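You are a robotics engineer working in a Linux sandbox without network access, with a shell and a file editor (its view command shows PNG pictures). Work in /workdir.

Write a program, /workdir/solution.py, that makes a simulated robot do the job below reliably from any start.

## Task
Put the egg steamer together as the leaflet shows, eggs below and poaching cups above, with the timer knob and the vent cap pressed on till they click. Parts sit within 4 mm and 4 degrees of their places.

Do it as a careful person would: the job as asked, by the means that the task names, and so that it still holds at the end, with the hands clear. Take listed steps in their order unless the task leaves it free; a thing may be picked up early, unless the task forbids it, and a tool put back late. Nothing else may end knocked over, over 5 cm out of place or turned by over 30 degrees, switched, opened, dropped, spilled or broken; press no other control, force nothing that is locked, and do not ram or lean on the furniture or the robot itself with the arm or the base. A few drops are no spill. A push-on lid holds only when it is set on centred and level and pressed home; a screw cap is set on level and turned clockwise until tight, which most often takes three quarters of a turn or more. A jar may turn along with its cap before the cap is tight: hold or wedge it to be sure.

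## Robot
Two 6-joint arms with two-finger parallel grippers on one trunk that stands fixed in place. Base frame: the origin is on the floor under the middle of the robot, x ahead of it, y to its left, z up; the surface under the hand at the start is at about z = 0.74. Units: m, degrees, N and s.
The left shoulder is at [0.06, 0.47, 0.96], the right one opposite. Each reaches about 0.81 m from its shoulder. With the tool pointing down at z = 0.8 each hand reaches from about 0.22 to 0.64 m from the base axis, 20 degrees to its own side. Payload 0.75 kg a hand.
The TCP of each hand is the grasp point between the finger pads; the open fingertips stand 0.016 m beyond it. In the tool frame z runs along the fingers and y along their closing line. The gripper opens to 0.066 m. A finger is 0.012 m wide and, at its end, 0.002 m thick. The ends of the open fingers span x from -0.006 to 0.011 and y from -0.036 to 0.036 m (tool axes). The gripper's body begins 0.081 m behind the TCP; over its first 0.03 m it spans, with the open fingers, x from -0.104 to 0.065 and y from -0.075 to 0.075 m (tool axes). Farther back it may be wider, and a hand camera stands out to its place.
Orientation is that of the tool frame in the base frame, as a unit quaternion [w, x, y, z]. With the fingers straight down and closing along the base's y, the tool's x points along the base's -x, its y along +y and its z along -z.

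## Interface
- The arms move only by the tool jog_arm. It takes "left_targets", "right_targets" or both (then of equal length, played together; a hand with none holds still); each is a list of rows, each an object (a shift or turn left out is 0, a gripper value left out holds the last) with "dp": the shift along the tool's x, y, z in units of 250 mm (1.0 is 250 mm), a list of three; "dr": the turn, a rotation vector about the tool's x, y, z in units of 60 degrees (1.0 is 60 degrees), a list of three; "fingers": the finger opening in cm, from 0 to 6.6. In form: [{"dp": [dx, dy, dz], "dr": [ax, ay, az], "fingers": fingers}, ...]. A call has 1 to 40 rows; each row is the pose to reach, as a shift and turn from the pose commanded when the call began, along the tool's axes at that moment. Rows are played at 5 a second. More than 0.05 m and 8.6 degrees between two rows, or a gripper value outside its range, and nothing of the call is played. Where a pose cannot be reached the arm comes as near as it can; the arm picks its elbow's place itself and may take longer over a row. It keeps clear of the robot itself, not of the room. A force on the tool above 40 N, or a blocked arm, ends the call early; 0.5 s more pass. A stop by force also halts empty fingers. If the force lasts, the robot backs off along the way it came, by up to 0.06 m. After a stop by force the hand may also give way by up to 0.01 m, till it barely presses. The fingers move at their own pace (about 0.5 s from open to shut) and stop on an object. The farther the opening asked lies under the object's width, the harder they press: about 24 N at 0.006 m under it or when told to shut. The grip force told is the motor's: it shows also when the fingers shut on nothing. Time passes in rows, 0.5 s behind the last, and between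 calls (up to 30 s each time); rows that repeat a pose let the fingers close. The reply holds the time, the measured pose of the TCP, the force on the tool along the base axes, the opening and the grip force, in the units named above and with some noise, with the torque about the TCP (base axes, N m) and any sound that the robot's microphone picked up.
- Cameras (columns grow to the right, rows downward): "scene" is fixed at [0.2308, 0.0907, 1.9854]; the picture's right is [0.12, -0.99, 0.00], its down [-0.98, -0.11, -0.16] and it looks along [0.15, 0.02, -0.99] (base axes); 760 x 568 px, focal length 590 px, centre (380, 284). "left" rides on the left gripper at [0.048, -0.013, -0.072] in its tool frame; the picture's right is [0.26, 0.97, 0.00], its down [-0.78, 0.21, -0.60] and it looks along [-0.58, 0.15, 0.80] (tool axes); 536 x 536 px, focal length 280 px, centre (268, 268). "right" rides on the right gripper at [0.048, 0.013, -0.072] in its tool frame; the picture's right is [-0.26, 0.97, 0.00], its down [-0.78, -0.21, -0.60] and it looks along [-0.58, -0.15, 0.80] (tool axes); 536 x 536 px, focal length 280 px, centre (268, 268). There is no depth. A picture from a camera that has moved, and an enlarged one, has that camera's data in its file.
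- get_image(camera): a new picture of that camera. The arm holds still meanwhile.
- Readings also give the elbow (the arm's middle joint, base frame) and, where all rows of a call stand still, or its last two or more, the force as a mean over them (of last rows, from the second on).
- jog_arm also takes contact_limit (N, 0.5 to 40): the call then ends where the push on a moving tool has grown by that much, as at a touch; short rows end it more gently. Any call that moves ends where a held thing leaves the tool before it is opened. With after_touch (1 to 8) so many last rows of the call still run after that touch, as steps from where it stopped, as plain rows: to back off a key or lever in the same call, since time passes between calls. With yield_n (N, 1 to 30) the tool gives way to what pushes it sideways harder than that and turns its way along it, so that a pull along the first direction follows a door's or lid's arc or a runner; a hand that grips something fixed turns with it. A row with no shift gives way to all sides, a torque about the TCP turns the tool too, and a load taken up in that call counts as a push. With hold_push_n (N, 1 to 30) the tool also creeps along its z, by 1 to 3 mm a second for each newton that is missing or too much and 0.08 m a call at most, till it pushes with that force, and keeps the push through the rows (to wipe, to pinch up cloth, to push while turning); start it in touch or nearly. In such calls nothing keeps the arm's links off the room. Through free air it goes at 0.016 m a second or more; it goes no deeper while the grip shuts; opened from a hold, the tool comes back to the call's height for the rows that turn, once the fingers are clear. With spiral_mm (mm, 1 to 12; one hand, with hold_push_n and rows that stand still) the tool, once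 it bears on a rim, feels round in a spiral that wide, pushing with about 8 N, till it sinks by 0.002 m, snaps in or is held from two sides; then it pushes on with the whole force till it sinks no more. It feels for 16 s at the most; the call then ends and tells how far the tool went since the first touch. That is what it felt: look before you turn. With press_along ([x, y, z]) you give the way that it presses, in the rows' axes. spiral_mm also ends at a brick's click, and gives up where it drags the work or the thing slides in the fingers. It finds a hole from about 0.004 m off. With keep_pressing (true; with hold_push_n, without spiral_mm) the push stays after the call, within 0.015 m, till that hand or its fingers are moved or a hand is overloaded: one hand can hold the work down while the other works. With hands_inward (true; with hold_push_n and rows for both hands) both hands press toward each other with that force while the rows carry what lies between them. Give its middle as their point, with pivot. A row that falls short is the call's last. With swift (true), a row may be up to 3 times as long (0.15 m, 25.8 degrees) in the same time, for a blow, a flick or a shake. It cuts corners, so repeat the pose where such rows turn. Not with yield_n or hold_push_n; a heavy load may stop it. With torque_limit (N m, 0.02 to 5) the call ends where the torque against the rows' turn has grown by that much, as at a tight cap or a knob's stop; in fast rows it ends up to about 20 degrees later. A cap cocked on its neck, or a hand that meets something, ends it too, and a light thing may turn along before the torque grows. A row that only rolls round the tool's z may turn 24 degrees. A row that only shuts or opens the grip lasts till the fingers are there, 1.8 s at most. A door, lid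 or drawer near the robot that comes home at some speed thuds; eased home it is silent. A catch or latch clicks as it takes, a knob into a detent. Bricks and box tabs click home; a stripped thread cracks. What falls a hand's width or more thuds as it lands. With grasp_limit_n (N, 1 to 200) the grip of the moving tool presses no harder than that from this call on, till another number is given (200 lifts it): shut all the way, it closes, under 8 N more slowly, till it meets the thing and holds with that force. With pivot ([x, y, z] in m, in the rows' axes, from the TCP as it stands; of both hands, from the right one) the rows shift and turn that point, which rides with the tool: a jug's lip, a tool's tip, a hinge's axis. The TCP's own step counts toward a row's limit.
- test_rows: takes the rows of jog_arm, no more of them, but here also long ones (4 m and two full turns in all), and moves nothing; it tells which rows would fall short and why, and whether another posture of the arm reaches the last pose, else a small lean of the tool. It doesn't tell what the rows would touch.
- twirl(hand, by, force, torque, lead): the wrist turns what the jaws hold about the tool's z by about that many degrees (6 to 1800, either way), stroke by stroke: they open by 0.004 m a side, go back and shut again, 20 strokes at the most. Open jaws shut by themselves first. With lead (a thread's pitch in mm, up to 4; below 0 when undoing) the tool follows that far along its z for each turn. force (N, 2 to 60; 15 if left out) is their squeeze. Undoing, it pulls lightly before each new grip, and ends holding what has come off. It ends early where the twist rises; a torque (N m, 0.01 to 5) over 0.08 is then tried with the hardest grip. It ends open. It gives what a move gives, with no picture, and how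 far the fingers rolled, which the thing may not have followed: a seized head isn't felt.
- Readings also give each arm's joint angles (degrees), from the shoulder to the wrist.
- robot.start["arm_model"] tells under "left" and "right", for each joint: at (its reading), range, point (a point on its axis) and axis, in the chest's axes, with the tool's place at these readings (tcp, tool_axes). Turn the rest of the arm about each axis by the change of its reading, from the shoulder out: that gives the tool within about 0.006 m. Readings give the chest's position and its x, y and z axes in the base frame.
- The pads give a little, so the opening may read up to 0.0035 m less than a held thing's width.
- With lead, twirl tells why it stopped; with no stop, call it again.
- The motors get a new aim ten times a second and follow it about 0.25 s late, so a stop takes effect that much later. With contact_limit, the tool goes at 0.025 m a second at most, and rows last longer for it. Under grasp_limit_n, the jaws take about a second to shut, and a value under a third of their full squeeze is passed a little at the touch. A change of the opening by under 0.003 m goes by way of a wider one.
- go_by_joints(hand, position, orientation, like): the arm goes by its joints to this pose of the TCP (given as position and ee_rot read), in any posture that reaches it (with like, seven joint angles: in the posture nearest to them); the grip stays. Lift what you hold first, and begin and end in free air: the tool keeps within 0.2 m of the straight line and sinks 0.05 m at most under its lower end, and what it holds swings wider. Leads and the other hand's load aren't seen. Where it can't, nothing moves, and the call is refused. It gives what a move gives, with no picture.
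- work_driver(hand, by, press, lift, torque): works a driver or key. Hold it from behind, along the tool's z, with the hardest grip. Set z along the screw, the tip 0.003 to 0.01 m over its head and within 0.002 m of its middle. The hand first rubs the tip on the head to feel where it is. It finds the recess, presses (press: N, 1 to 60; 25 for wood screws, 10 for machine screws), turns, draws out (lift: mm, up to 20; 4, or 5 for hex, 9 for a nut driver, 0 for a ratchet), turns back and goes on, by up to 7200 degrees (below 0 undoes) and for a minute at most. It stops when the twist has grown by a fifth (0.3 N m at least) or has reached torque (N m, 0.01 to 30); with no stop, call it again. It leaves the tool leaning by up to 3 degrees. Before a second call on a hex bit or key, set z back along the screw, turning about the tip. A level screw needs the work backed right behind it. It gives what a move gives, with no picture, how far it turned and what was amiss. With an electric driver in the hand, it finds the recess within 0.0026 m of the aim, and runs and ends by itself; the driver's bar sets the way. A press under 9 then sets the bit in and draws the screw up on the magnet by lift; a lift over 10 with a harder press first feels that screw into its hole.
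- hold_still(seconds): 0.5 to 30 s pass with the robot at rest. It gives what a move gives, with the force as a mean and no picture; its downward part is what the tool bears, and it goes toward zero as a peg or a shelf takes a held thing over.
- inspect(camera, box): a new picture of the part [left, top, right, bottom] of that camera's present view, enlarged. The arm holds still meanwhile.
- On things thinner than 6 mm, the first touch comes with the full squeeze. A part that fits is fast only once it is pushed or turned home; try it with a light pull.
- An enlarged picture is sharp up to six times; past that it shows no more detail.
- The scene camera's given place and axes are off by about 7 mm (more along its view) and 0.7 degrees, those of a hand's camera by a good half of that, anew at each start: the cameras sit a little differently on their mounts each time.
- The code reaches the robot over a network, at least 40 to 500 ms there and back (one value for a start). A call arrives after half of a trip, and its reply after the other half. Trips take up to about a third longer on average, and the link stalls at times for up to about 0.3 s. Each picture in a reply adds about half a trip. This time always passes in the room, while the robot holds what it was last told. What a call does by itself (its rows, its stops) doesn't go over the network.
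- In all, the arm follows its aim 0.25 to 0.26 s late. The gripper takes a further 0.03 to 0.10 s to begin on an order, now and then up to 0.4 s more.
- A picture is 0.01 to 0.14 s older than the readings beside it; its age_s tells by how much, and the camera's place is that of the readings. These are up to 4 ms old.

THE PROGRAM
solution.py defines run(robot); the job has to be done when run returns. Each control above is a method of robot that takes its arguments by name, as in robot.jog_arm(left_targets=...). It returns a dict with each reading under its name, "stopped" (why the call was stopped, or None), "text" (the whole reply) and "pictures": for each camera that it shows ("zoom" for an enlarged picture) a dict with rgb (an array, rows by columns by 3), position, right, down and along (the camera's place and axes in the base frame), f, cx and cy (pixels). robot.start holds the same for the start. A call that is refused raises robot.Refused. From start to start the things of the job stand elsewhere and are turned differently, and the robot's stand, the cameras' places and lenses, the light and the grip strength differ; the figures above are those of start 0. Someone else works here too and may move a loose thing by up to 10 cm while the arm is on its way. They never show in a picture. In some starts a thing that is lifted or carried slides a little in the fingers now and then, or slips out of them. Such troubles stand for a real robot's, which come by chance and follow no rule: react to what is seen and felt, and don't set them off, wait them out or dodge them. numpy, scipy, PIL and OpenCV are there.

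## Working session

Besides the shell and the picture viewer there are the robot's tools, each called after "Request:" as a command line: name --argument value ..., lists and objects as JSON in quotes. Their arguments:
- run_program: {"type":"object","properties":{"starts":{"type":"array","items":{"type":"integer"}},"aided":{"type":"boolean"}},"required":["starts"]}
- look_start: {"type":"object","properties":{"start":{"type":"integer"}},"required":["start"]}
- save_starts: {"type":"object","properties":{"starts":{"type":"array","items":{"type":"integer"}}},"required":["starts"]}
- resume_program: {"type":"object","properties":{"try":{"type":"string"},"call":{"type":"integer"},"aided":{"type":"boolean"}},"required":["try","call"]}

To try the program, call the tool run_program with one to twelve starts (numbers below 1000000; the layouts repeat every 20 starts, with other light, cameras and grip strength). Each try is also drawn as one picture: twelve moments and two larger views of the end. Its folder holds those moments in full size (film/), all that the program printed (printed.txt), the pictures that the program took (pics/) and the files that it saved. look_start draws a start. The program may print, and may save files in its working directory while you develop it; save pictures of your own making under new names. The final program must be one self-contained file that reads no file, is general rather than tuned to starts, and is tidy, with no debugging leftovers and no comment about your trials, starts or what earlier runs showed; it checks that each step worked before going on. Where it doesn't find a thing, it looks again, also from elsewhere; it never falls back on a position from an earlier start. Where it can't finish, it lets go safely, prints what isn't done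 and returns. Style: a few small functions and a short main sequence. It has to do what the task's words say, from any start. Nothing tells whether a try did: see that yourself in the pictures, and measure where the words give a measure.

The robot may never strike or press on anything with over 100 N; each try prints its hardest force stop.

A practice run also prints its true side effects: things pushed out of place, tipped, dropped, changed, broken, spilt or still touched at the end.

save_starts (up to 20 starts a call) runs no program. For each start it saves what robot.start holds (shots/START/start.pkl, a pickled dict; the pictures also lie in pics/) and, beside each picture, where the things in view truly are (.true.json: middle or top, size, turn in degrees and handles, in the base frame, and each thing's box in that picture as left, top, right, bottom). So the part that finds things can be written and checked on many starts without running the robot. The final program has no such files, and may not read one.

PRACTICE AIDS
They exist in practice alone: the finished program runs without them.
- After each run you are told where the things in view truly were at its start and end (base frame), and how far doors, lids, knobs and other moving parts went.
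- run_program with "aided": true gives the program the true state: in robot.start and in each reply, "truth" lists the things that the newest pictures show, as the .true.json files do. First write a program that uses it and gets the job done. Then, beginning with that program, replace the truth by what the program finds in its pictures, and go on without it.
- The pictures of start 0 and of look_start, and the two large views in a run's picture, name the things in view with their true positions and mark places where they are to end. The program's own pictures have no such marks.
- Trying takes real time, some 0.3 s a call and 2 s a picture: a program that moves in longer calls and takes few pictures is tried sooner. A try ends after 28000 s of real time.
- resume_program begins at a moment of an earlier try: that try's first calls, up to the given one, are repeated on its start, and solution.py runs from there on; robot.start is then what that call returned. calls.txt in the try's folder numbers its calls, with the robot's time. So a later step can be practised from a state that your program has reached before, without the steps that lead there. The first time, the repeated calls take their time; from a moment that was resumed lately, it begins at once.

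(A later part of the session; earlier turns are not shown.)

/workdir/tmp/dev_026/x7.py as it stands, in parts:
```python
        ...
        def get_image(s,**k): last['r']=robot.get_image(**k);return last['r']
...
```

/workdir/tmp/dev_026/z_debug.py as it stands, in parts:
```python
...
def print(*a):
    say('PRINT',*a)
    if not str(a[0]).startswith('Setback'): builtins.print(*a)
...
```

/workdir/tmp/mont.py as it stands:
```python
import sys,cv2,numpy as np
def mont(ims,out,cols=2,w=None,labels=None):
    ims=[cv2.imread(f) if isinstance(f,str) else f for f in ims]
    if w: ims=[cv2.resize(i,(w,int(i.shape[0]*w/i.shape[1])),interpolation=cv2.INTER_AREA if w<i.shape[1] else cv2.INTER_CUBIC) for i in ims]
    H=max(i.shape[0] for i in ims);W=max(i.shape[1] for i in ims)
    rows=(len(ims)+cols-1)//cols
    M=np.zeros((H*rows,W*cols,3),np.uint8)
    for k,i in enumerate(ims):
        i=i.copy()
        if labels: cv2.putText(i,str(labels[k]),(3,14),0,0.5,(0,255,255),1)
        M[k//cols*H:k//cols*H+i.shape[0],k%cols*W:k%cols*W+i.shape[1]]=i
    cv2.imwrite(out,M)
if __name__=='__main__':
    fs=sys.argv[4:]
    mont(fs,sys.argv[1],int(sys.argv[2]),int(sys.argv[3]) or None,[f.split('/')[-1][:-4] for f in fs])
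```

```bash
cd /workdir; ls dev; wc -l dev/*
```

```text
a_math.py
b_shape.py
c_parts.py
d_vision.py
e_arm.py
f_room.py
g_sight.py
h_find.py
i_bench.py
j_plan.py
k_act.py
l_job.py
x1.py
x10.py
x11.py
x12.py
x13.py
x2.py
x3.py
x4.py
x5.py
x6.py
x7.py
x8.py
x9.py
x_lib.py
z_debug.py
   106 dev/a_math.py
   169 dev/b_shape.py
   121 dev/c_parts.py
   217 dev/d_vision.py
   270 dev/e_arm.py
    87 dev/f_room.py
   130 dev/g_sight.py
   158 dev/h_find.py
   149 dev/i_bench.py
   286 dev/j_plan.py
   204 dev/k_act.py
   188 dev/l_job.py
    31 dev/x1.py
    60 dev/x10.py
    24 dev/x11.py
     7 dev/x12.py
    18 dev/x13.py
    31 dev/x2.py
    21 dev/x3.py
    74 dev/x4.py
    22 dev/x5.py
    15 dev/x6.py
    46 dev/x7.py
    16 dev/x8.py
    22 dev/x9.py
    56 dev/x_lib.py
   128 dev/z_debug.py
  2656 total
```

```bash
cd /workdir; cat dev/z_debug.py | head -80; cat tmp/e1.py; cat tmp/lib.py | head -20; cat dev/g_sight.py
```

```text
# ================================================================ development only
import pickle,time,traceback,builtins,copy
np.set_printoptions(precision=1,suppress=True,linewidth=200)
OUT=open('out.txt','w');DBG=dict(t=0,n=0,truth=None,bench=None,k=0,pic=0)
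def say(*a): builtins.print('%6.1f'%DBG['t'],*a,file=OUT,flush=True)
def print(*a):
    say('PRINT',*a)
    if not str(a[0]).startswith('Setback'): builtins.print(*a)
KIND={'steamer base':'base','egg rack':'rack','brown egg':'egg','steam ring':'ring','poaching tier':'tier','poaching cup':'cup','domed lid':'lid','water beaker':'beaker','vent cap':'cap'}
class Spy:
    def __init__(s,r): s.r=r;s.start=r.start;s.Refused=r.Refused
    def __getattr__(s,name):
        def f(**k):
            r=getattr(s.r,name)(**k);DBG['n']+=1;DBG['t']=r.get('time',DBG['t'])
            if r.get('pictures'):
                DBG['pic']+=1
                if k.get('camera')=='scene' and r.get('truth'): DBG['truth']=r['truth']
            extra=[l for l in r['text'].split('\n') if l and not l.startswith(('time','left_','right_','chest')) and 'joints allow a turn' not in l]
            if name not in('inspect','get_image') and (extra or r['stopped']): say('   TEXT',DBG['n'],name,extra,r['stopped'])
            return r
        return f
def true_base():
    t=[t for t in DBG['truth'] or [] if 'base' in t['name']]
    if t: DBG['tb']=shift(t[0]['centre'][0]*1000,t[0]['centre'][1]*1000,740)@rot_z(t[0]['yaw'])@shift(-35.5,0,0)
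    return DBG.get('tb')
def versus(kind,pose):
    T=[t for t in DBG['truth'] or [] if KIND.get(t['name'])==kind];tb=true_base()
    if not T or tb is None: return ''
    c=apply(tb@inv(DBG['bench'].base.pose)@pose,SHAPES[kind].centre);t=min(T,key=lambda t:norm(np.array(t['centre'])*1000-c))
    return 'err %s tilt %.1f/%s'%(c-np.array(t['centre'])*1000,tilt(pose),t.get('tilt'))
def snap(tag,views,thing,pose=None):
    pose=thing.pose if pose is None else pose;ims=[];DBG['k']+=1;b=DBG['bench']
    for v in views:
        im=np.uint8(np.clip(v.rgb-8,0,255))[:,:,::-1].copy()
        for t,P,col in [(b.base,b.base.pose,(255,200,0)),(thing,pose,(0,255,0))]:
            for p in v.project(apply(P,v.visible(t.shape,P,[o for o in without(b.things,t) if o.kind!=t.kind or norm((o.pose-P)[:3,3])>30])[:,:3])): cv2.circle(im,tuple(map(int,p*16)),14,col,-1,cv2.LINE_AA,4)
        s=480/max(im.shape);im=cv2.resize(im,None,fx=s,fy=s,interpolation=cv2.INTER_AREA);o=np.zeros((480,480,3),np.uint8);o[:im.shape[0],:im.shape[1]]=im[:480,:480];ims.append(o)
    if ims: cv2.imwrite('d%03d_%s_%s.jpg'%(DBG['k'],tag,thing.kind),np.hstack(ims))
    return 'd%03d'%DBG['k']
def state():
    b=DBG['bench'];return dict(things=[(t.kind,t.pose,bool(t.seated)) for t in b.things],q=[a.joints for a in b.arms],errors=[a.errors for a in b.arms],opening=[a.opening for a in b.arms],scene=b.eyes.scene,truth=DBG['truth'],call=DBG['n'],t=DBG['t'],tried=list(b.tried),
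        load=[(b.things.index(a.load),a.grasp) if a.load else None for a in b.arms])
LOG=open('log.pkl','wb')
def log(**k): pickle.dump(k,LOG);LOG.flush()
def hook(owner,name):
    def deco(f):
        old=owner[name] if isinstance(owner,dict) else getattr(owner,name)
        new=lambda *a,**k:f(old,*a,**k)
        owner.__setitem__(name,new) if isinstance(owner,dict) else setattr(owner,name,new)
    return deco
GL=globals()
@hook(Eyes,'view')
def _(old,s,*a):
    v=old(s,*a)
    if v: v.id=DBG['pic'];log(what='view',id=v.id,camera=v.camera,pose=v.pose,focal=v.focal,centre=v.centre,**state())
    return v
@hook(Fit,'shake')
def _(old,s,*a): DBG['fit']=old(s,*a);return DBG['fit']
@hook(GL,'identify')
def _(old,kind,spot,views,things,*a):
    f=old(kind,spot,views,things,*a)
    if kind not in FURNITURE: say('  identify',kind,f.middle,'%.2f'%f.score,(100*f.scores).round(),versus(kind,f.pose),[v.id for v in views],snap('id',views,Thing(kind,f.pose)) if DBG.get('begun') or f.score<LEAST_SCORE[kind]*1.2 else '')
    return f
@hook(Bench,'refit')
def _(old,s,thing,views,*a):
    p=thing.pose;r=old(s,thing,views,*a);f=DBG['fit']
    say('  refit',thing.kind,r,'%.2f'%f.score,(100*f.scores).round(),'moved',f.departure(),versus(thing.kind,f.pose) if len(views)>1 else '',[v.id for v in views],snap('refit',views,thing,f.pose));return r
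@hook(Bench,'steamer_views')
def _(old,s,support,*a):
    p,p2=s.base.pose,inv(s.base.pose)@support.pose;V=old(s,support,*a)
    say('  anchor base',to_twist(inv(p)@s.base.pose)[[0,1,5]],support.kind,to_twist(inv(s.base.pose)@support.pose)[[0,1,5]],'drift',*[s.eyes.place(v.camera)[:3,3]-v.pose[:3,3] for v in V]);return V
@hook(Arm,'land')
def _(old,s,pose,point,*a,**k):
    n=DBG['n']
    try: old(s,pose,point,*a,**k)
    finally: say('  land',DBG['n']-n,'miss',apply(s.tool(),point)-apply(pose,point),'q',s.joints.round())
@hook(Arm,'sink_to')
def _(old,s,pose): old(s,pose);say('  sunk',(s.tool()-pose)[:3,3],'F',s.reply[s.side+'_contact_force'])
from runlog import *
for name in sys.argv[1:]:
    R=Run(name);H={}
    for e in R.V.values():
        if e['camera']!='scene' or not e['truth']: continue
        for t in e['truth']:
            if t['name']=='brown egg' and abs(t['centre'][2]-.8143)<.0016:
                key=next((k for k in H if norm(np.array(k)-t['centre'][:2])<.012),tuple(t['centre'][:2]));h=H.setdefault(key,[])
                if not h or h[-1][1]!=t.get('tilt'): h.append((round(e['t']),t.get('tilt')))
                last=e['t']
    print(name,round(last))
    for k,h in H.items(): print('  ',k,' '.join('%d:%s'%x for x in h))
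"""Assembles the egg steamer in the leaflet's order. Lengths are in mm, angles in degrees."""
import collections
import contextlib
import functools
import itertools
import re

import cv2
import numpy as np
from scipy.linalg import block_diag
from scipy.spatial import ConvexHull
from scipy.spatial.transform import Rotation

# ---------------------------------------------------------------- poses

UP = np.array([0.0, 0.0, 1.0])
norm = np.linalg.norm


def unit(v):
# ---------------------------------------------------------------- the cameras

class Eyes:
    """Takes pictures and gives them the calibrated places of their cameras."""

    def __init__(self, robot, arms):
        self.robot, self.arms = robot, {arm.side: arm for arm in arms}
        self.whole = {name: View(picture) for name, picture in robot.start["pictures"].items()}
        self.scene = self.whole["scene"].told

    def place(self, camera):
        return self.scene if camera == "scene" else self.arms[camera].tool() @ self.arms[camera].lens()

    def view(self, camera, points=None):
        """A new picture, enlarged to these points; None if they are out of sight."""
        whole, frame = self.whole[camera], None
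        whole.pose = self.place(camera)
        if points is not None:
            pixels = whole.project(points)
            if whole.holds(pixels).mean() < 0.25:
                return None
            low, high = np.maximum(pixels.min(0), 0), np.minimum(pixels.max(0), whole.size)
            size = np.clip(high - low, whole.size.max() / 6, whole.size)
            corner = np.clip((low + high - size) / 2, 0, whole.size - size)
            frame = np.r_[corner, corner + size].round().astype(int).tolist() if (size < 0.85 * whole.size).any() else None
        reply = self.robot.inspect(camera=camera, box=frame) if frame else self.robot.get_image(camera=camera)
        view = View(reply["pictures"]["zoom" if frame else camera])
        view.camera, view.pose = camera, whole.pose
        view.slack = np.eye(3) * (0.3 if camera == "scene" else 2)
        for side, arm in self.arms.items():
            view.blockers += [(fingers_shape(round(arm.opening)), arm.tool())] if side == camera else arm.bodies()
        return view


def ball(centre, radius):
    return centre + np.vstack([circle(radius * np.cos(a), 8, radius * np.sin(a)) for a in (-1, 0, 1)])


def base_misfits(arm, errors, sightings, base):
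    """How far the base, as seen from each posture, lies from where it stands, in sigmas."""
    lens, misfits = arm.lens(errors), []
    centre = shift(35, 0, 50)
    for q, seen in sightings:
        expected = inv(arm.tool(q, errors) @ lens) @ base.pose @ centre
        sight = (seen @ centre)[:3, 3]
        miss = (sight - expected[:3, 3]) @ swing(UP, sight)[:3, :3]
        misfits += [miss / np.hypot(0.25, norm(sight) * np.array([0.0008, 0.0008, 0.002])),
                    to_twist(inv(expected) @ seen)[3:] / 0.12]
    return np.concatenate(misfits)


def slopes(function, x):
    value = function(x)
    return value, np.array([(function(x + 0.01 * step) - value) / 0.01 for step in np.eye(len(x))]).T


def solve_errors(arm, sightings, base):
    """Robust least squares for the arm's errors; returns each sighting's worst misfit."""
    for _ in range(3):
        misfits, rates = slopes(lambda errors: base_misfits(arm, errors, sightings, base), arm.errors)
        weights = np.ones(len(misfits))
        for _ in range(5):
            step = np.linalg.solve(rates.T @ (rates * weights[:, None]) + np.diag(ERROR_SPREAD ** -2.0),
                                   -rates.T @ (weights * misfits) - arm.errors / ERROR_SPREAD ** 2)
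            worst = np.abs(misfits + rates @ step).reshape(-1, 6).max(1)
            weights = np.repeat(1 / (1 + (worst / 3) ** 4), 6)
        arm.errors = arm.errors + step
        if np.abs(step).max() < 1:
            break
    return worst


def viewpoints(arm, base, things, count):
    """Postures as unlike as can be from which the hand's camera sees the base, in a short tour."""
    random, postures = np.random.default_rng(0), []
    marks = apply(base.pose, np.vstack([circle(91, 10, 65), [(162, 62, 34), (162, -62, 34)]]))
    ahead = heading(base.middle - arm.foot[:3, 3])
    while len(postures) < 12 * count:
        around, steep, distance, nod, aside, roll = random.uniform([-80, 10, 170, -24, -15, -150], [80, 55, 420, -8, 15, 150])
        camera = (shift(marks.mean(0)) @ rot_z(ahead + around) @ rot_y(180 - steep) @ shift(0, 0, -distance)
                  @ rot_z(90 + roll * random.uniform()) @ turn([nod, aside, 0]))
        pose = camera @ inv(arm.mount)
        q, local = arm.postures(pose), apply(inv(camera), marks)
        if not within_limits(q) or q[2] < 32 or (np.abs(local[:, :2]) > 0.85 * local[:, 2:]).any():
            continue
        hand = apply(pose, hand_shape(OPEN).skin)
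        if hand[:, 2].min() > max(thing.skin[:, 2].max() for thing in things if thing.kind != "leaflet") + 35:
            if hand[:, 0].max() < base.middle[0] + 70:
                postures.append(q)
    postures, scale = np.array(postures), np.array([12, 25, 35, 30, 25, 70])
    chosen = [np.argmin(norm((postures - postures.mean(0)) / scale, axis=1))]
    while len(chosen) < count:
        chosen.append(np.argmax(norm((postures[:, None] - postures[chosen]) / scale, axis=2).min(1)))
    tour = [chosen.pop(0)]
    while chosen:
        chosen.sort(key=lambda k: np.abs(postures[k] - postures[tour[-1]]).max())
        tour.append(chosen.pop(0))
    return postures[tour]


def sight_base(view, base, things, doubt):
    """The base's pose as a hand's camera sees it, or None. doubt is the pointing error to allow for."""
    eye = view.pose[:3, 3]
    fit = Fit("base", base.pose, [view], [40, 40, 40, 8, 8, 8], without(things, base))
    fits = []
    for _, pose in [(0, base.pose)] + fit.slides(doubt / 57 * (norm(base.middle - eye) + 130), 5):
        turned = moved(base.pose, to_twist(swing(base.pose[:3, 3] - eye, pose[:3, 3] - eye)), eye)
        fits.append(fit.branch(turned).refine(*(14, 10)[:2 * (doubt > 2)], 7, 4, 2))
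    fit = best_of(fits).search(6).shake((4, 0, 0), (0, 4, 0), (0, 0, 5))
    return inv(view.pose) @ fit.pose if fit.score > 0.4 else None


def calibrate(eyes, arm, base, things):
    """Finds the arm's joint and camera errors by looking at the base from many postures."""
    sightings, misfits = [], []
    for q in [*viewpoints(arm, base, things, 11), None]:
        if q is None:
            take_posture(arm, PARK, things)
        else:
            travel(arm, q, things)
        doubt = (9, 8, 5, 3, 2)[min(len(sightings), 4)]
        view = eyes.view(arm.side, np.vstack([base.skin[::5] + offset for offset in circle(8 + 9 * doubt, 4)]))
        seen = view and sight_base(view, base, things, doubt)
        if seen is not None:
            sightings.append((arm.joints, seen))
            misfits = solve_errors(arm, sightings, base)
    if np.sum(np.less(misfits, 4)) < 8:
        raise Setback(f"the {arm.side} hand's camera does not see the base where it should")
```

```bash
cd /workdir; cat dev/d_vision.py; ls runs/027_start111/pics | sort -n | tail -24; cat runs/027_start111/pics/$(ls runs/027_start111/pics | grep json | sort -n | tail -1); tail -14 runs/027_start111/calls.txt
```

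```text
# ---------------------------------------------------------------- fitting shapes to pictures

class View:
    """A picture with its camera. blockers are (shape, pose) pairs that may stand in the way."""

    def __init__(self, picture):
        left, _, right = np.linalg.svd(np.c_[picture["right"], picture["down"], picture["along"]])
        self.told = shift(1000 * np.array(picture["position"]))
        self.told[:3, :3] = left @ right
        self.pose = self.told
        self.focal = picture["f"]
        self.centre = np.array([picture["cx"], picture["cy"]]) - 0.5
        self.rgb = cv2.GaussianBlur(np.float32(picture["rgb"]), (0, 0), 0.8) + 8
        self.size = np.array(self.rgb.shape[1::-1])
        self.camera, self.blockers = None, []
        self.slack = np.eye(3) * 1e-4  # covariance of the camera's place
        self.weight = 1

    def project(self, points):
        local = apply(inv(self.pose), points)
        return self.centre + self.focal * local[..., :2] / np.maximum(local[..., 2:], 1)

    def ray(self, pixel):
        return self.pose[:3, :3] @ np.r_[(pixel - self.centre) / self.focal, 1]

    def scale(self, point):
        """Pixels per mm at a point."""
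        return self.focal / max(apply(inv(self.pose), point)[2], 20)

    def across(self, point):
        """The matrix that keeps what lies across the line of sight to a point."""
        sight = unit(point - self.pose[:3, 3])
        return np.eye(3) - np.outer(sight, sight)

    def holds(self, pixels, border=3):
        return ((pixels > border) & (pixels < self.size - 1 - border)).all(-1)

    def colours(self, pixels):
        pixels = np.float32(pixels)
        return cv2.remap(self.rgb, pixels[..., 0], pixels[..., 1], cv2.INTER_LINEAR,
                         borderMode=cv2.BORDER_REPLICATE)

    def visible(self, shape, pose, others=(), rough=False):
        """The edge rows of a shape that neither it nor the blockers nor these other things hide."""
        eye = apply(inv(pose), self.pose[:3, 3])
        rows = shape.outline(eye, rough)
        rows = rows[self.holds(self.project(apply(pose, rows[:, :3])))]
        rows = rows[~shape.hides(rows[:, :3], eye)]
        for other, place in self.blockers + [(thing.shape, thing.pose) for thing in others]:
            into = inv(place) @ pose
            start, end = apply(into, [shape.centre, eye]) - other.centre
            share = np.clip(start @ (start - end) / norm(start - end) ** 2, 0, 1)
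            if not other.clear and norm(start + share * (end - start)) < shape.radius + other.radius:
                rows = rows[~other.hides(apply(into, rows[:, :3]), apply(into, eye), 1.0)]
        return rows

    def normals(self, rows, pose):
        """Pixels and outward picture normals of edge rows."""
        points = apply(pose, rows[:, :3])
        pixels = self.project(points)
        tangents = unit(self.project(points + 0.05 * rows[:, 3:6] @ pose[:3, :3].T) - pixels)
        outward = self.project(points + 0.05 * rows[:, 6:9] @ pose[:3, :3].T) - pixels
        normals = tangents[:, ::-1] * [1, -1]
        return pixels, normals * np.where((normals * outward).sum(1) < 0, -1, 1)[:, None]

    def match(self, rows, pose, reach):
        """For each edge row: its normal, the offset of the likeliest edge, and that edge's weight."""
        pixels, normals = self.normals(rows, pose)
        stride = max(reach / 10, 1)
        steps = stride * np.arange(-min(reach, 10) - 3, min(reach, 10) + 4)
        probes = pixels[:, None] + normals[:, None] * steps[:, None]
        aside = normals[:, None, ::-1] * [1, -1]
        profile = sum(self.colours(probes + k * aside) for k in (-1.7, 0, 1.7)) / 3
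        root, log = 10 * np.sqrt(profile), np.log(profile)
        slope = norm(root[:, 3:-1] - root[:, 1:-3], axis=2) / np.sqrt(stride)
        strength = edge_strength(slope, log[:, :-4] - log[:, 4:], rows[:, None, 9:12])
        before, here, after = slope[:, :-2], slope[:, 1:-1], slope[:, 2:]
        strength = np.where((here > before) & (here >= after), strength[:, 1:-1], 0)
        offsets = steps[3:-3] + 0.5 * stride * (before - after) / np.minimum(before - 2 * here + after, -1e-6)
        best = np.arange(len(rows)), (strength * np.exp(-(steps[3:-3] / reach) ** 2)).argmax(1)
        return normals, np.clip(offsets[best], -reach - 1, reach + 1), strength[best]

    def jacobian(self, points, normals, pivot):
        """Motion along the normals for a shift and a turn (about pivot) of the points."""
        local = apply(inv(self.pose), points)
        pull = np.c_[normals, -(normals * local[:, :2]).sum(1) / local[:, 2]] * self.focal / local[:, 2:]
        pull = pull @ self.pose[:3, :3].T
        return np.c_[pull, np.radians(np.cross(points - pivot, pull))]


def edge_strength(slope, step, cue):
    agrees = np.where(np.any(cue, axis=-1), np.clip((step * cue).sum(-1), 0, 1), 1)
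    return agrees * slope ** 2 / (slope ** 2 + 16)


def moved(pose, twist, pivot):
    return shift(pivot + twist[:3]) @ turn(twist[3:]) @ shift(-pivot) @ pose


class Fit:
    """Fits a part's edges to views. spread is the prior's sigma: shift along and turn about x, y, z."""

    def __init__(self, kind, pose, views, spread, others=()):
        self.kind, self.shape, self.views, self.others = kind, SHAPES[kind], views, others
        self.pose = self.prior = pose
        self.spread = np.array(spread, float)
        self.rough = False
        self.drifts = np.zeros((len(views), 3))
        self.scores = np.zeros(len(views))
        self.counts = np.zeros(len(views))
        self.drift_weights = np.zeros((len(views), 3, 3))

    @property
    def middle(self):
        return apply(self.pose, [0, 0, MIDDLE[self.kind]])

    @property
    def score(self):
        return np.average(self.scores, weights=self.counts + 1e-6)

    def departure(self):
        before = apply(self.prior, [0, 0, MIDDLE[self.kind]])
        return np.r_[self.middle - before, to_twist(self.pose @ inv(self.prior))[3:]]

    def step(self, outlines, reach):
        """One Gauss-Newton step for the pose and for each view's drift.

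        A drift along the line of sight stands for an error in the part's apparent size.
        """
        firmness = (reach / 2) ** 3 if len(self.views) > 1 else 1e6
        blocks = [np.diag(1 / self.spread ** 2)]
        for view in self.views:
            across, depth_doubt = view.across(self.middle), 0.4 * view.focal / view.scale(self.middle) / self.shape.radius
            blocks.append(firmness * across @ np.linalg.inv(view.slack) @ across
                          + (reach / 2) ** 3 * (np.eye(3) - across) / depth_doubt ** 2)
        normal = block_diag(*blocks)
        pull = -normal @ np.r_[self.departure(), self.drifts.ravel()]
        for i, (view, rows) in enumerate(zip(self.views, outlines)):
            slots = np.r_[0:6, 6 + 3 * i:9 + 3 * i]
            self.counts[i], self.scores[i] = len(rows), 0
            if len(rows) >= 8:
                pose = shift(self.drifts[i]) @ self.pose
                normals, offsets, strength = view.match(rows, pose, reach)
                noise = np.hypot(0.5, 0.1 * view.scale(self.middle))
                self.scores[i] = np.sum(strength * np.exp(-0.5 * (offsets / max(noise, 0.2 * reach)) ** 2)) / (len(rows) + 10)
                weights = strength / (1 + (offsets / max(0.7 * reach - 0.6, 1.5 * noise)) ** 2) ** 2 * view.weight / noise ** 2
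                rates = view.jacobian(apply(pose, rows[:, :3]), normals, self.middle)
                rates = np.c_[rates, rates[:, :3]]
                normal[np.ix_(slots, slots)] += rates.T @ (rates * weights[:, None])
                pull[slots] += rates.T @ (weights * offsets)
            self.drift_weights[i] = normal[np.ix_(slots[6:], slots[6:])]
        normal[:6, :6] += 0.004 * np.eye(6)
        if self.rough or self.kind not in SYMMETRY:
            normal[3:6, 3:6] += 1e4 * np.outer(self.pose[:3, 2], self.pose[:3, 2])
        change = np.linalg.solve(normal, pull)
        self.pose = moved(self.pose, change[:6], self.middle)
        self.drifts += change[6:].reshape(-1, 3)

    def refine(self, *reaches):
        for reach in reaches:
            outlines = [view.visible(self.shape, self.pose, self.others, self.rough) for view in self.views]
            self.step(outlines, reach)
            self.step(outlines, reach)
        return self

    def branch(self, pose, rough=None):
        other = Fit(self.kind, self.prior, self.views, self.spread, self.others)
        other.pose, other.drifts = pose, self.drifts.copy()
        other.rough = self.rough if rough is None else rough
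        return other

    def slides(self, radius, count):
        """The likeliest shifts across the first view, within radius: (score, pose) pairs."""
        view = self.views[0]
        rows = view.visible(self.shape, self.pose, self.others, self.rough)
        if len(rows) < 8:
            return [(0, self.pose)]
        rows = rows[::len(rows) // 110 + 1]
        pixels, normals = view.normals(rows, self.pose)
        pitch = max(1.5, radius * view.scale(self.middle) / 16)
        axis = pitch * np.arange(-16, 17)
        axis = axis[np.abs(axis) < radius * view.scale(self.middle) + pitch]
        grid = np.stack(np.meshgrid(axis, axis), -1).reshape(-1, 1, 2)
        inner, outer = (view.colours(pixels + grid + s * (0.5 * pitch + 0.7) * normals) for s in (-1, 1))
        slope = 10 * norm(np.sqrt(inner) - np.sqrt(outer), axis=2)
        votes = edge_strength(slope, np.log(inner / outer), rows[:, 9:12]).mean(1).reshape(len(axis), -1)
        votes = np.where(votes >= cv2.dilate(votes, np.ones((3, 3))), votes, 0).ravel()
        centre, found = view.project(self.middle), []
        for best in np.argsort(-votes)[:count]:
            offset = (view.ray(centre + grid[best, 0]) - view.ray(centre)) * view.focal / view.scale(self.middle)
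            ray, weights = unit(view.ray(centre + grid[best, 0])), 1 / self.spread[:3] ** 2
            offset -= ray * ((weights * ray) @ offset) / ((weights * ray) @ ray)
            found.append((votes[best], shift(offset) @ self.pose))
        return found

    def search(self, radius, count=3):
        """The best fit within radius of the present pose."""
        reach = int(np.clip(0.3 * radius * self.views[0].scale(self.middle), 4, 12))
        poses = [self.pose] + [pose for _, pose in self.slides(radius, count)]
        return best_of([self.branch(pose).refine(reach, reach // 2 + 1, 2) for pose in poses]).refine(3, 2)

    def shake(self, *jolts):
        """Leaves a false optimum, if this is one, by trying these turns about the part's own axes."""
        best, pivot = self, UP * MIDDLE[self.kind]
        for _ in range(3):
            tried = best_of([best.branch(best.pose @ moved(np.eye(4), np.r_[0, 0, 0, jolt] * sign, pivot)).refine(12, 6, 4, 2)
                             for jolt in jolts for sign in (-1, 1)])
            if tried.score < best.score + 0.01:
                break
            best = tried
        return best


def best_of(fits):
    return max(fits, key=lambda fit: fit.score)


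777_zoom.json
777_zoom.png
778_zoom.json
778_zoom.png
779_zoom.json
779_zoom.png
787_scene.json
787_scene.png
788_zoom.json
788_zoom.png
789_zoom.json
789_zoom.png
790_zoom.json
790_zoom.png
792_zoom.json
792_zoom.png
801_scene.json
801_scene.png
802_zoom.json
802_zoom.png
803_zoom.json
803_zoom.png
804_zoom.json
804_zoom.png
{"position": [0.3527, -0.5795, 1.1329], "right": [0.7406, 0.1967, 0.6425], "down": [0.4683, -0.8368, -0.2836], "along": [0.4819, 0.5109, -0.7119], "f": 943.4, "cx": 136.5, "cy": 643.9, "age_s": 0.102}745 1461.2 s jog_arm
746 1461.3 s inspect
747 1463.9 s jog_arm
748 1465.0 s jog_arm
749 1466.6 s jog_arm
750 1467.7 s jog_arm
751 1469.5 s jog_arm
752 1470.3 s go_by_joints
753 1477.1 s jog_arm
754 1477.8 s go_by_joints
755 1477.9 s get_image
756 1478.0 s inspect
757 1478.2 s inspect
758 1478.2 s inspect
```

```bash
cd /workdir; python3 tmp/mont.py tmp/m111.png 3 520 runs/027_start111/pics/80[234]_zoom.png; cat tmp/runlog.py | head -50; cat tmp/par.sh; nproc
```

```text
from data import *
class Run:
    """log.pkl of a dev run: view(id) rebuilds a View, things(id) the things at that time"""
    def __init__(s,name):
        s.dir='/workdir/runs/'+name;s.L=[]
        with open(s.dir+'/log.pkl','rb') as f:
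            try:
                while 1: s.L.append(pickle.load(f))
            except EOFError: pass
        s.start=s.L[0]['start'];s.V={e['id']:e for e in s.L if e['what']=='view'};s.picks=[e for e in s.L if e['what']=='pick']
        s.files=sorted(glob.glob(s.dir+'/pics/*.png'),key=lambda f:int(f.split('/')[-1].split('_')[0]))[3:]
        s.b=Bench(s)
    def state(s,e):
        e=s.V[e] if isinstance(e,int) else e;b=s.b;b.things=[]
        for k,p,seated in e['things']:
            t=Thing(k,NOWHERE if p[2,3]<-900 else p);t.seated=seated;b.things.append(t)
        b.base=of_kind(b.things,'base')[0];b.eyes.scene=e['scene'];b.tried=list(e['tried'])
        for a,q,er,o,l in zip(b.arms,e['q'],e['errors'],e['opening'],e['load']):
            a.joints,a.errors,a.opening=q,er,o;a.load,a.grasp=(b.things[l[0]],l[1]) if l else (None,None)
        return b
    def view(s,i):
        e=s.V[i];T=e['pose']
        v=View(dict(rgb=cv2.imread(s.files[i-1])[:,:,::-1],position=T[:3,3]/1000,right=T[:3,0],down=T[:3,1],along=T[:3,2],f=e['focal'],cx=e['centre'][0]+.5,cy=e['centre'][1]+.5))
        v.camera=e['camera'];v.slack=np.eye(3)*(0.3 if v.camera=='scene' else 2);v.id=i
        for a in s.b.arms: v.blockers+=[(fingers_shape(round(a.opening)),a.tool())] if a.side==v.camera else a.bodies()
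        return v
    def feed(s,ids):
        """bench whose views() returns these pictures"""
        b=s.state(ids[0]);b.views=lambda *a:[s.view(i) for i in ids];return b
def edge_offsets(v,shape,pose,others,reach=6):
    """median outward offset (mm) and mean strength of each edge"""
    out=[]
    for ed in [*shape.edges,*shape.details]:
        sh=Shape(shape.solids,[ed],cuts=shape.cuts,clear=shape.clear);rows=v.visible(sh,pose,others)
        if len(rows)<6: out.append('   -    ');continue
        n,o,w=v.match(rows,pose,reach);k=w>.3
        out.append('%5.1f/%2.0f'%(np.median(o[k])/v.scale(pose[:3,3]) if k.any() else 0,min(99,100*w.mean())))
    return ' '.join(out)
#!/bin/bash
# par.sh script : run on starts 20..39 in two halves
cd /workdir/tmp; cat ../dev/[a-w]_*.py > lib.py; export NOCAT=1 OMP_NUM_THREADS=1 OPENBLAS_NUM_THREADS=1
python $1 $(seq 20 29) > o1.txt 2>&1 & python $1 $(seq 30 39) > o2.txt 2>&1; wait; cat o1.txt o2.txt
2
```

View /workdir/tmp/m111.png

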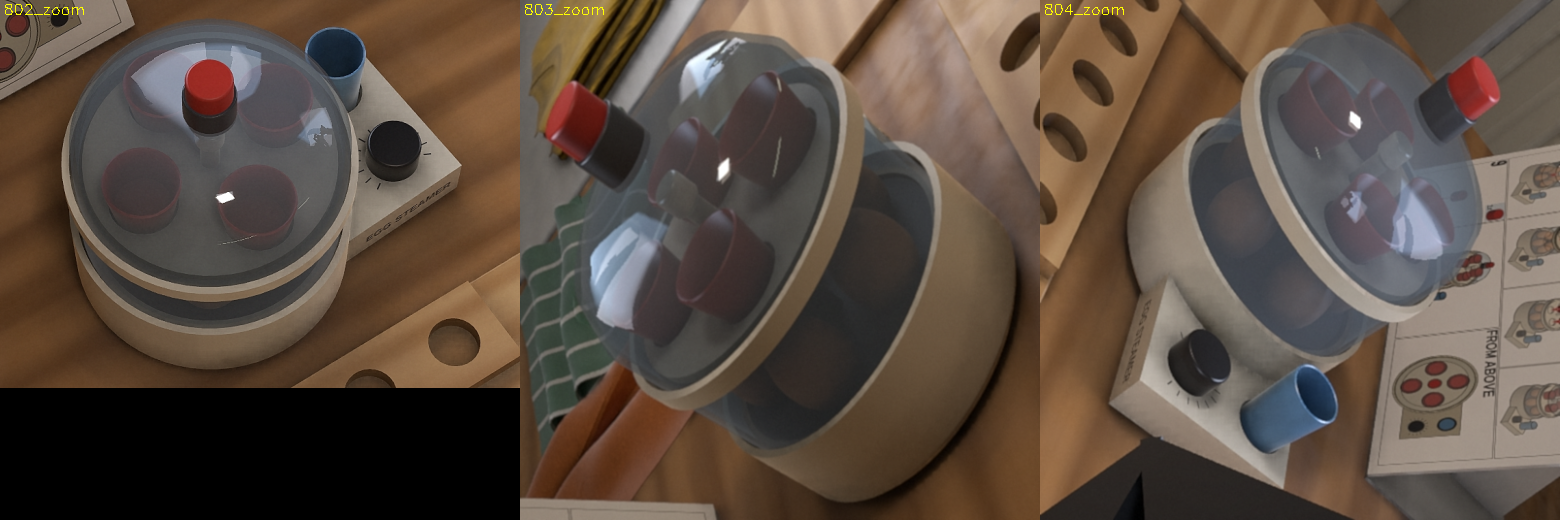

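```bash
cd /workdir; cmp solution.py tmp/sol_026.py && echo backed up; cat > solution.py <<'E'
import numpy as np
def run(robot):
    seen = {}
    for camera in ("scene", "left", "right"):
        for t in robot.get_image(camera=camera).get("truth", []):
            seen[(t["name"], tuple(np.round(t["centre"], 2)))] = t
    for (name, _), t in sorted(seen.items()):
        print(name, np.round(np.array(t["centre"]) * 1000, 1), "tilt", t.get("tilt"), "yaw", t.get("yaw"))
E
```

```text
backed up
```

Request:
resume_program --try "027_start111" --call 758 --aided true

```text
start 111: the program ran to its end; ended at 1479 s after 3 calls; force stops 0; side effects: none; picture: runs/028_start111/film.png
truly, at the start (base frame, m): steamer base middle [0.575, -0.054, 0.772], turned -87.0 degrees; egg rack middle [0.369, 0.335, 0.781], turned 10.0 degrees; brown egg middle [0.659, 0.262, 0.77], turned 178.0 degrees; brown egg middle [0.506, 0.112, 0.76], turned -119.0 degrees; brown egg middle [0.643, 0.195, 0.76], turned 111.0 degrees; brown egg middle [0.565, 0.162, 0.76], turned -165.0 degrees; brown egg middle [0.422, -0.109, 0.781], turned -90.0 degrees; steam ring middle [0.608, 0.418, 0.78], turned 79.0 degrees; poaching tier middle [0.415, -0.415, 0.778], turned -92.0 degrees; poaching cup middle [0.305, 0.152, 0.76], turned 14.0 degrees; poaching cup middle [0.327, 0.077, 0.765], turned -21.0 degrees; poaching cup middle [0.305, -0.034, 0.76], turned -32.0 degrees; poaching cup middle [0.433, -0.242, 0.765], turned 159.0 degrees; domed lid middle [0.617, -0.455, 0.796], turned -174.0 degrees; water beaker middle [0.328, -0.16, 0.78], turned -101.0 degrees; vent cap middle [0.688, -0.247, 0.748], turned -33.0 degrees
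truly, at the end (base frame, m): steamer base middle [0.575, -0.054, 0.772], turned -87.0 degrees; egg rack middle [0.572, -0.017, 0.811], turned -159.0 degrees; brown egg middle [0.585, 0.031, 0.814], turned 52.0 degrees; brown egg middle [0.589, -0.064, 0.815], turned 74.0 degrees; brown egg middle [0.53, 0.01, 0.814], turned -171.0 degrees; brown egg middle [0.533, -0.049, 0.814], turned -138.0 degrees; brown egg middle [0.622, -0.015, 0.815], turned -27.0 degrees; steam ring middle [0.573, -0.019, 0.828], turned -22.0 degrees; poaching tier middle [0.572, -0.018, 0.879], turned 93.0 degrees; poaching cup middle [0.57, 0.032, 0.877], turned 150.0 degrees; poaching cup middle [0.576, -0.067, 0.877], turned -44.0 degrees; poaching cup middle [0.621, -0.015, 0.877], turned 171.0 degrees; poaching cup middle [0.522, -0.02, 0.877], turned -127.0 degrees; domed lid middle [0.571, -0.018, 0.908], turned -55.0 degrees; water beaker middle [0.615, -0.143, 0.792], turned -62.0 degrees; vent cap middle [0.571, -0.018, 0.955], turned -2.0 degrees
brown egg [533. -49. 814.] tilt 0 yaw -138.0
brown egg [530.  10. 814.] tilt 0 yaw -171.0
brown egg [585.  31. 814.] tilt 0 yaw 52.0
brown egg [589. -64. 815.] tilt 1 yaw 74.0
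brown egg [622. -15. 815.] tilt 1 yaw -27.0
domed lid [571. -18. 908.] tilt 0 yaw -55.0
egg rack [572. -17. 811.] tilt 0 yaw -159.0
poaching cup [522. -20. 877.] tilt 0 yaw -127.0
poaching cup [570.  32. 877.] tilt 0 yaw 150.0
poaching cup [576. -67. 877.] tilt 0 yaw -44.0
poaching cup [621. -15. 877.] tilt 0 yaw 171.0
poaching tier [572. -18. 879.] tilt 0 yaw 93.0
steam ring [573. -19. 828.] tilt 0 yaw -22.0
steamer base [575. -54. 772.] tilt 0 yaw -87.0
vent cap [571. -18. 955.] tilt 0 yaw -2.0
water beaker [ 615. -143.  792.] tilt 0 yaw -62.0
```

```bash
cd /workdir; cp solution.py tmp/probe.py; cp tmp/sol_026.py solution.py
```

```text
(no output)
```

```bash
cd /workdir; for s in 104 105 106 107 108 109 110 111 116 120; do echo "$s egg set-downs: $(grep -c hold_still runs/027_start$s/calls.txt) at $(grep hold_still runs/027_start$s/calls.txt | awk '{printf "%d ", $2}') end $(tail -1 runs/027_start$s/calls.txt)"; done
```

```text
104 egg set-downs: 16 at 287 587 662 748 850 950 1032 1111 1178 1238 1300 1387 1462 1545 1615 1680  end 1009 2245.7 s inspect
105 egg set-downs: 8 at 498 556 624 697 756 841 902 968  end 819 1645.2 s inspect
106 egg set-downs: 13 at 591 677 768 857 946 1029 1118 1187 1251 1325 1394 1484 1558  end 1004 2143.8 s inspect
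107 egg set-downs: 8 at 288 546 637 710 778 857 924 1003  end 741 1552.7 s inspect
108 egg set-downs: 8 at 304 561 628 690 812 870 946 1024  end 754 1561.7 s inspect
109 egg set-downs: 7 at 525 600 668 732 806 871 960  end 680 1561.5 s inspect
110 egg set-downs: 7 at 583 662 732 822 897 959 1027  end 834 1756.8 s inspect
111 egg set-downs: 8 at 465 527 593 642 718 781 846 914  end 758 1478.2 s inspect
116 egg set-downs: 8 at 508 579 646 707 759 838 905 971  end 710 1589.4 s inspect
120 egg set-downs: 11 at 643 731 800 857 935 1000 1075 1149 1212 1281 1371  end 1011 2150.8 s inspect
```

```bash
cd /workdir; cp tmp/probe.py solution.py
```

```text
(no output)
```

Request:
resume_program --try "027_start106" --call 1004 --aided true

```text
start 106: the program ran to its end; ended at 2145 s after 3 calls; force stops 0; side effects: none; picture: runs/029_start106/film.png
truly, at the start (base frame, m): steamer base middle [0.606, -0.142, 0.772], turned -176.0 degrees; egg rack middle [0.416, 0.252, 0.781], turned -18.0 degrees; brown egg middle [0.683, 0.055, 0.768], turned -149.0 degrees; brown egg middle [0.582, -0.329, 0.76], turned 166.0 degrees; brown egg middle [0.37, -0.311, 0.77], turned 61.0 degrees; brown egg middle [0.422, -0.143, 0.781], turned -90.0 degrees; brown egg middle [0.486, -0.284, 0.76], turned -142.0 degrees; steam ring middle [0.639, 0.247, 0.78], turned 9.0 degrees; poaching tier middle [0.393, -0.573, 0.778], turned -75.0 degrees; poaching cup middle [0.312, 0.096, 0.762], turned -92.0 degrees; poaching cup middle [0.499, 0.064, 0.755], turned 43.0 degrees; poaching cup middle [0.342, -0.047, 0.765], turned 39.0 degrees; poaching cup middle [0.302, -0.165, 0.76], turned -167.0 degrees; domed lid middle [0.623, -0.51, 0.796], turned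 -88.0 degrees; water beaker middle [0.336, -0.242, 0.78], turned -157.0 degrees; vent cap middle [0.662, -0.363, 0.748], turned -109.0 degrees
truly, at the end (base frame, m): steamer base middle [0.606, -0.142, 0.772], turned -176.0 degrees; egg rack middle [0.64, -0.137, 0.811], turned -30.0 degrees; brown egg middle [0.595, -0.158, 0.814], turned 163.0 degrees; brown egg middle [0.665, -0.094, 0.814], turned -25.0 degrees; brown egg middle [0.607, -0.1, 0.815], turned -141.0 degrees; brown egg middle [0.689, -0.147, 0.814], turned -79.0 degrees; brown egg middle [0.646, -0.187, 0.814], turned -178.0 degrees; steam ring middle [0.641, -0.138, 0.828], turned 9.0 degrees; poaching tier middle [0.641, -0.138, 0.879], turned 94.0 degrees; poaching cup middle [0.638, -0.088, 0.877], turned 141.0 degrees; poaching cup middle [0.592, -0.142, 0.877], turned 38.0 degrees; poaching cup middle [0.645, -0.188, 0.877], turned 53.0 degrees; poaching cup middle [0.691, -0.133, 0.877], turned 27.0 degrees; domed lid middle [0.641, -0.138, 0.908], turned 15.0 degrees; water beaker middle [0.515, -0.183, 0.792], turned -161.0 degrees; vent cap middle [0.641, -0.138, 0.955], turned -24.0 degrees
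brown egg [ 595. -158.  814.] tilt 0 yaw 163.0
brown egg [ 607. -100.  815.] tilt 1 yaw -141.0
brown egg [ 646. -187.  814.] tilt 0 yaw -178.0
brown egg [665. -94. 814.] tilt 0 yaw -25.0
brown egg [ 689. -147.  814.] tilt 1 yaw -79.0
domed lid [ 641. -138.  908.] tilt 0 yaw 15.0
egg rack [ 640. -137.  811.] tilt 0 yaw -30.0
poaching cup [ 592. -142.  877.] tilt 0 yaw 38.0
poaching cup [ 645. -188.  877.] tilt 0 yaw 53.0
poaching cup [638. -88. 877.] tilt 0 yaw 141.0
poaching cup [ 691. -133.  877.] tilt 0 yaw 27.0
poaching tier [ 641. -138.  879.] tilt 0 yaw 94.0
steam ring [ 641. -138.  828.] tilt 0 yaw 9.0
steamer base [ 606. -142.  772.] tilt 0 yaw -176.0
vent cap [ 641. -138.  955.] tilt 0 yaw -24.0
water beaker [ 515. -183.  792.] tilt 0 yaw -161.0
```

```bash
cd /workdir; cp tmp/sol_026.py solution.py
```

```text
(no output)
```

```bash
cd /workdir; cp tmp/probe.py solution.py
```

```text
(no output)
```

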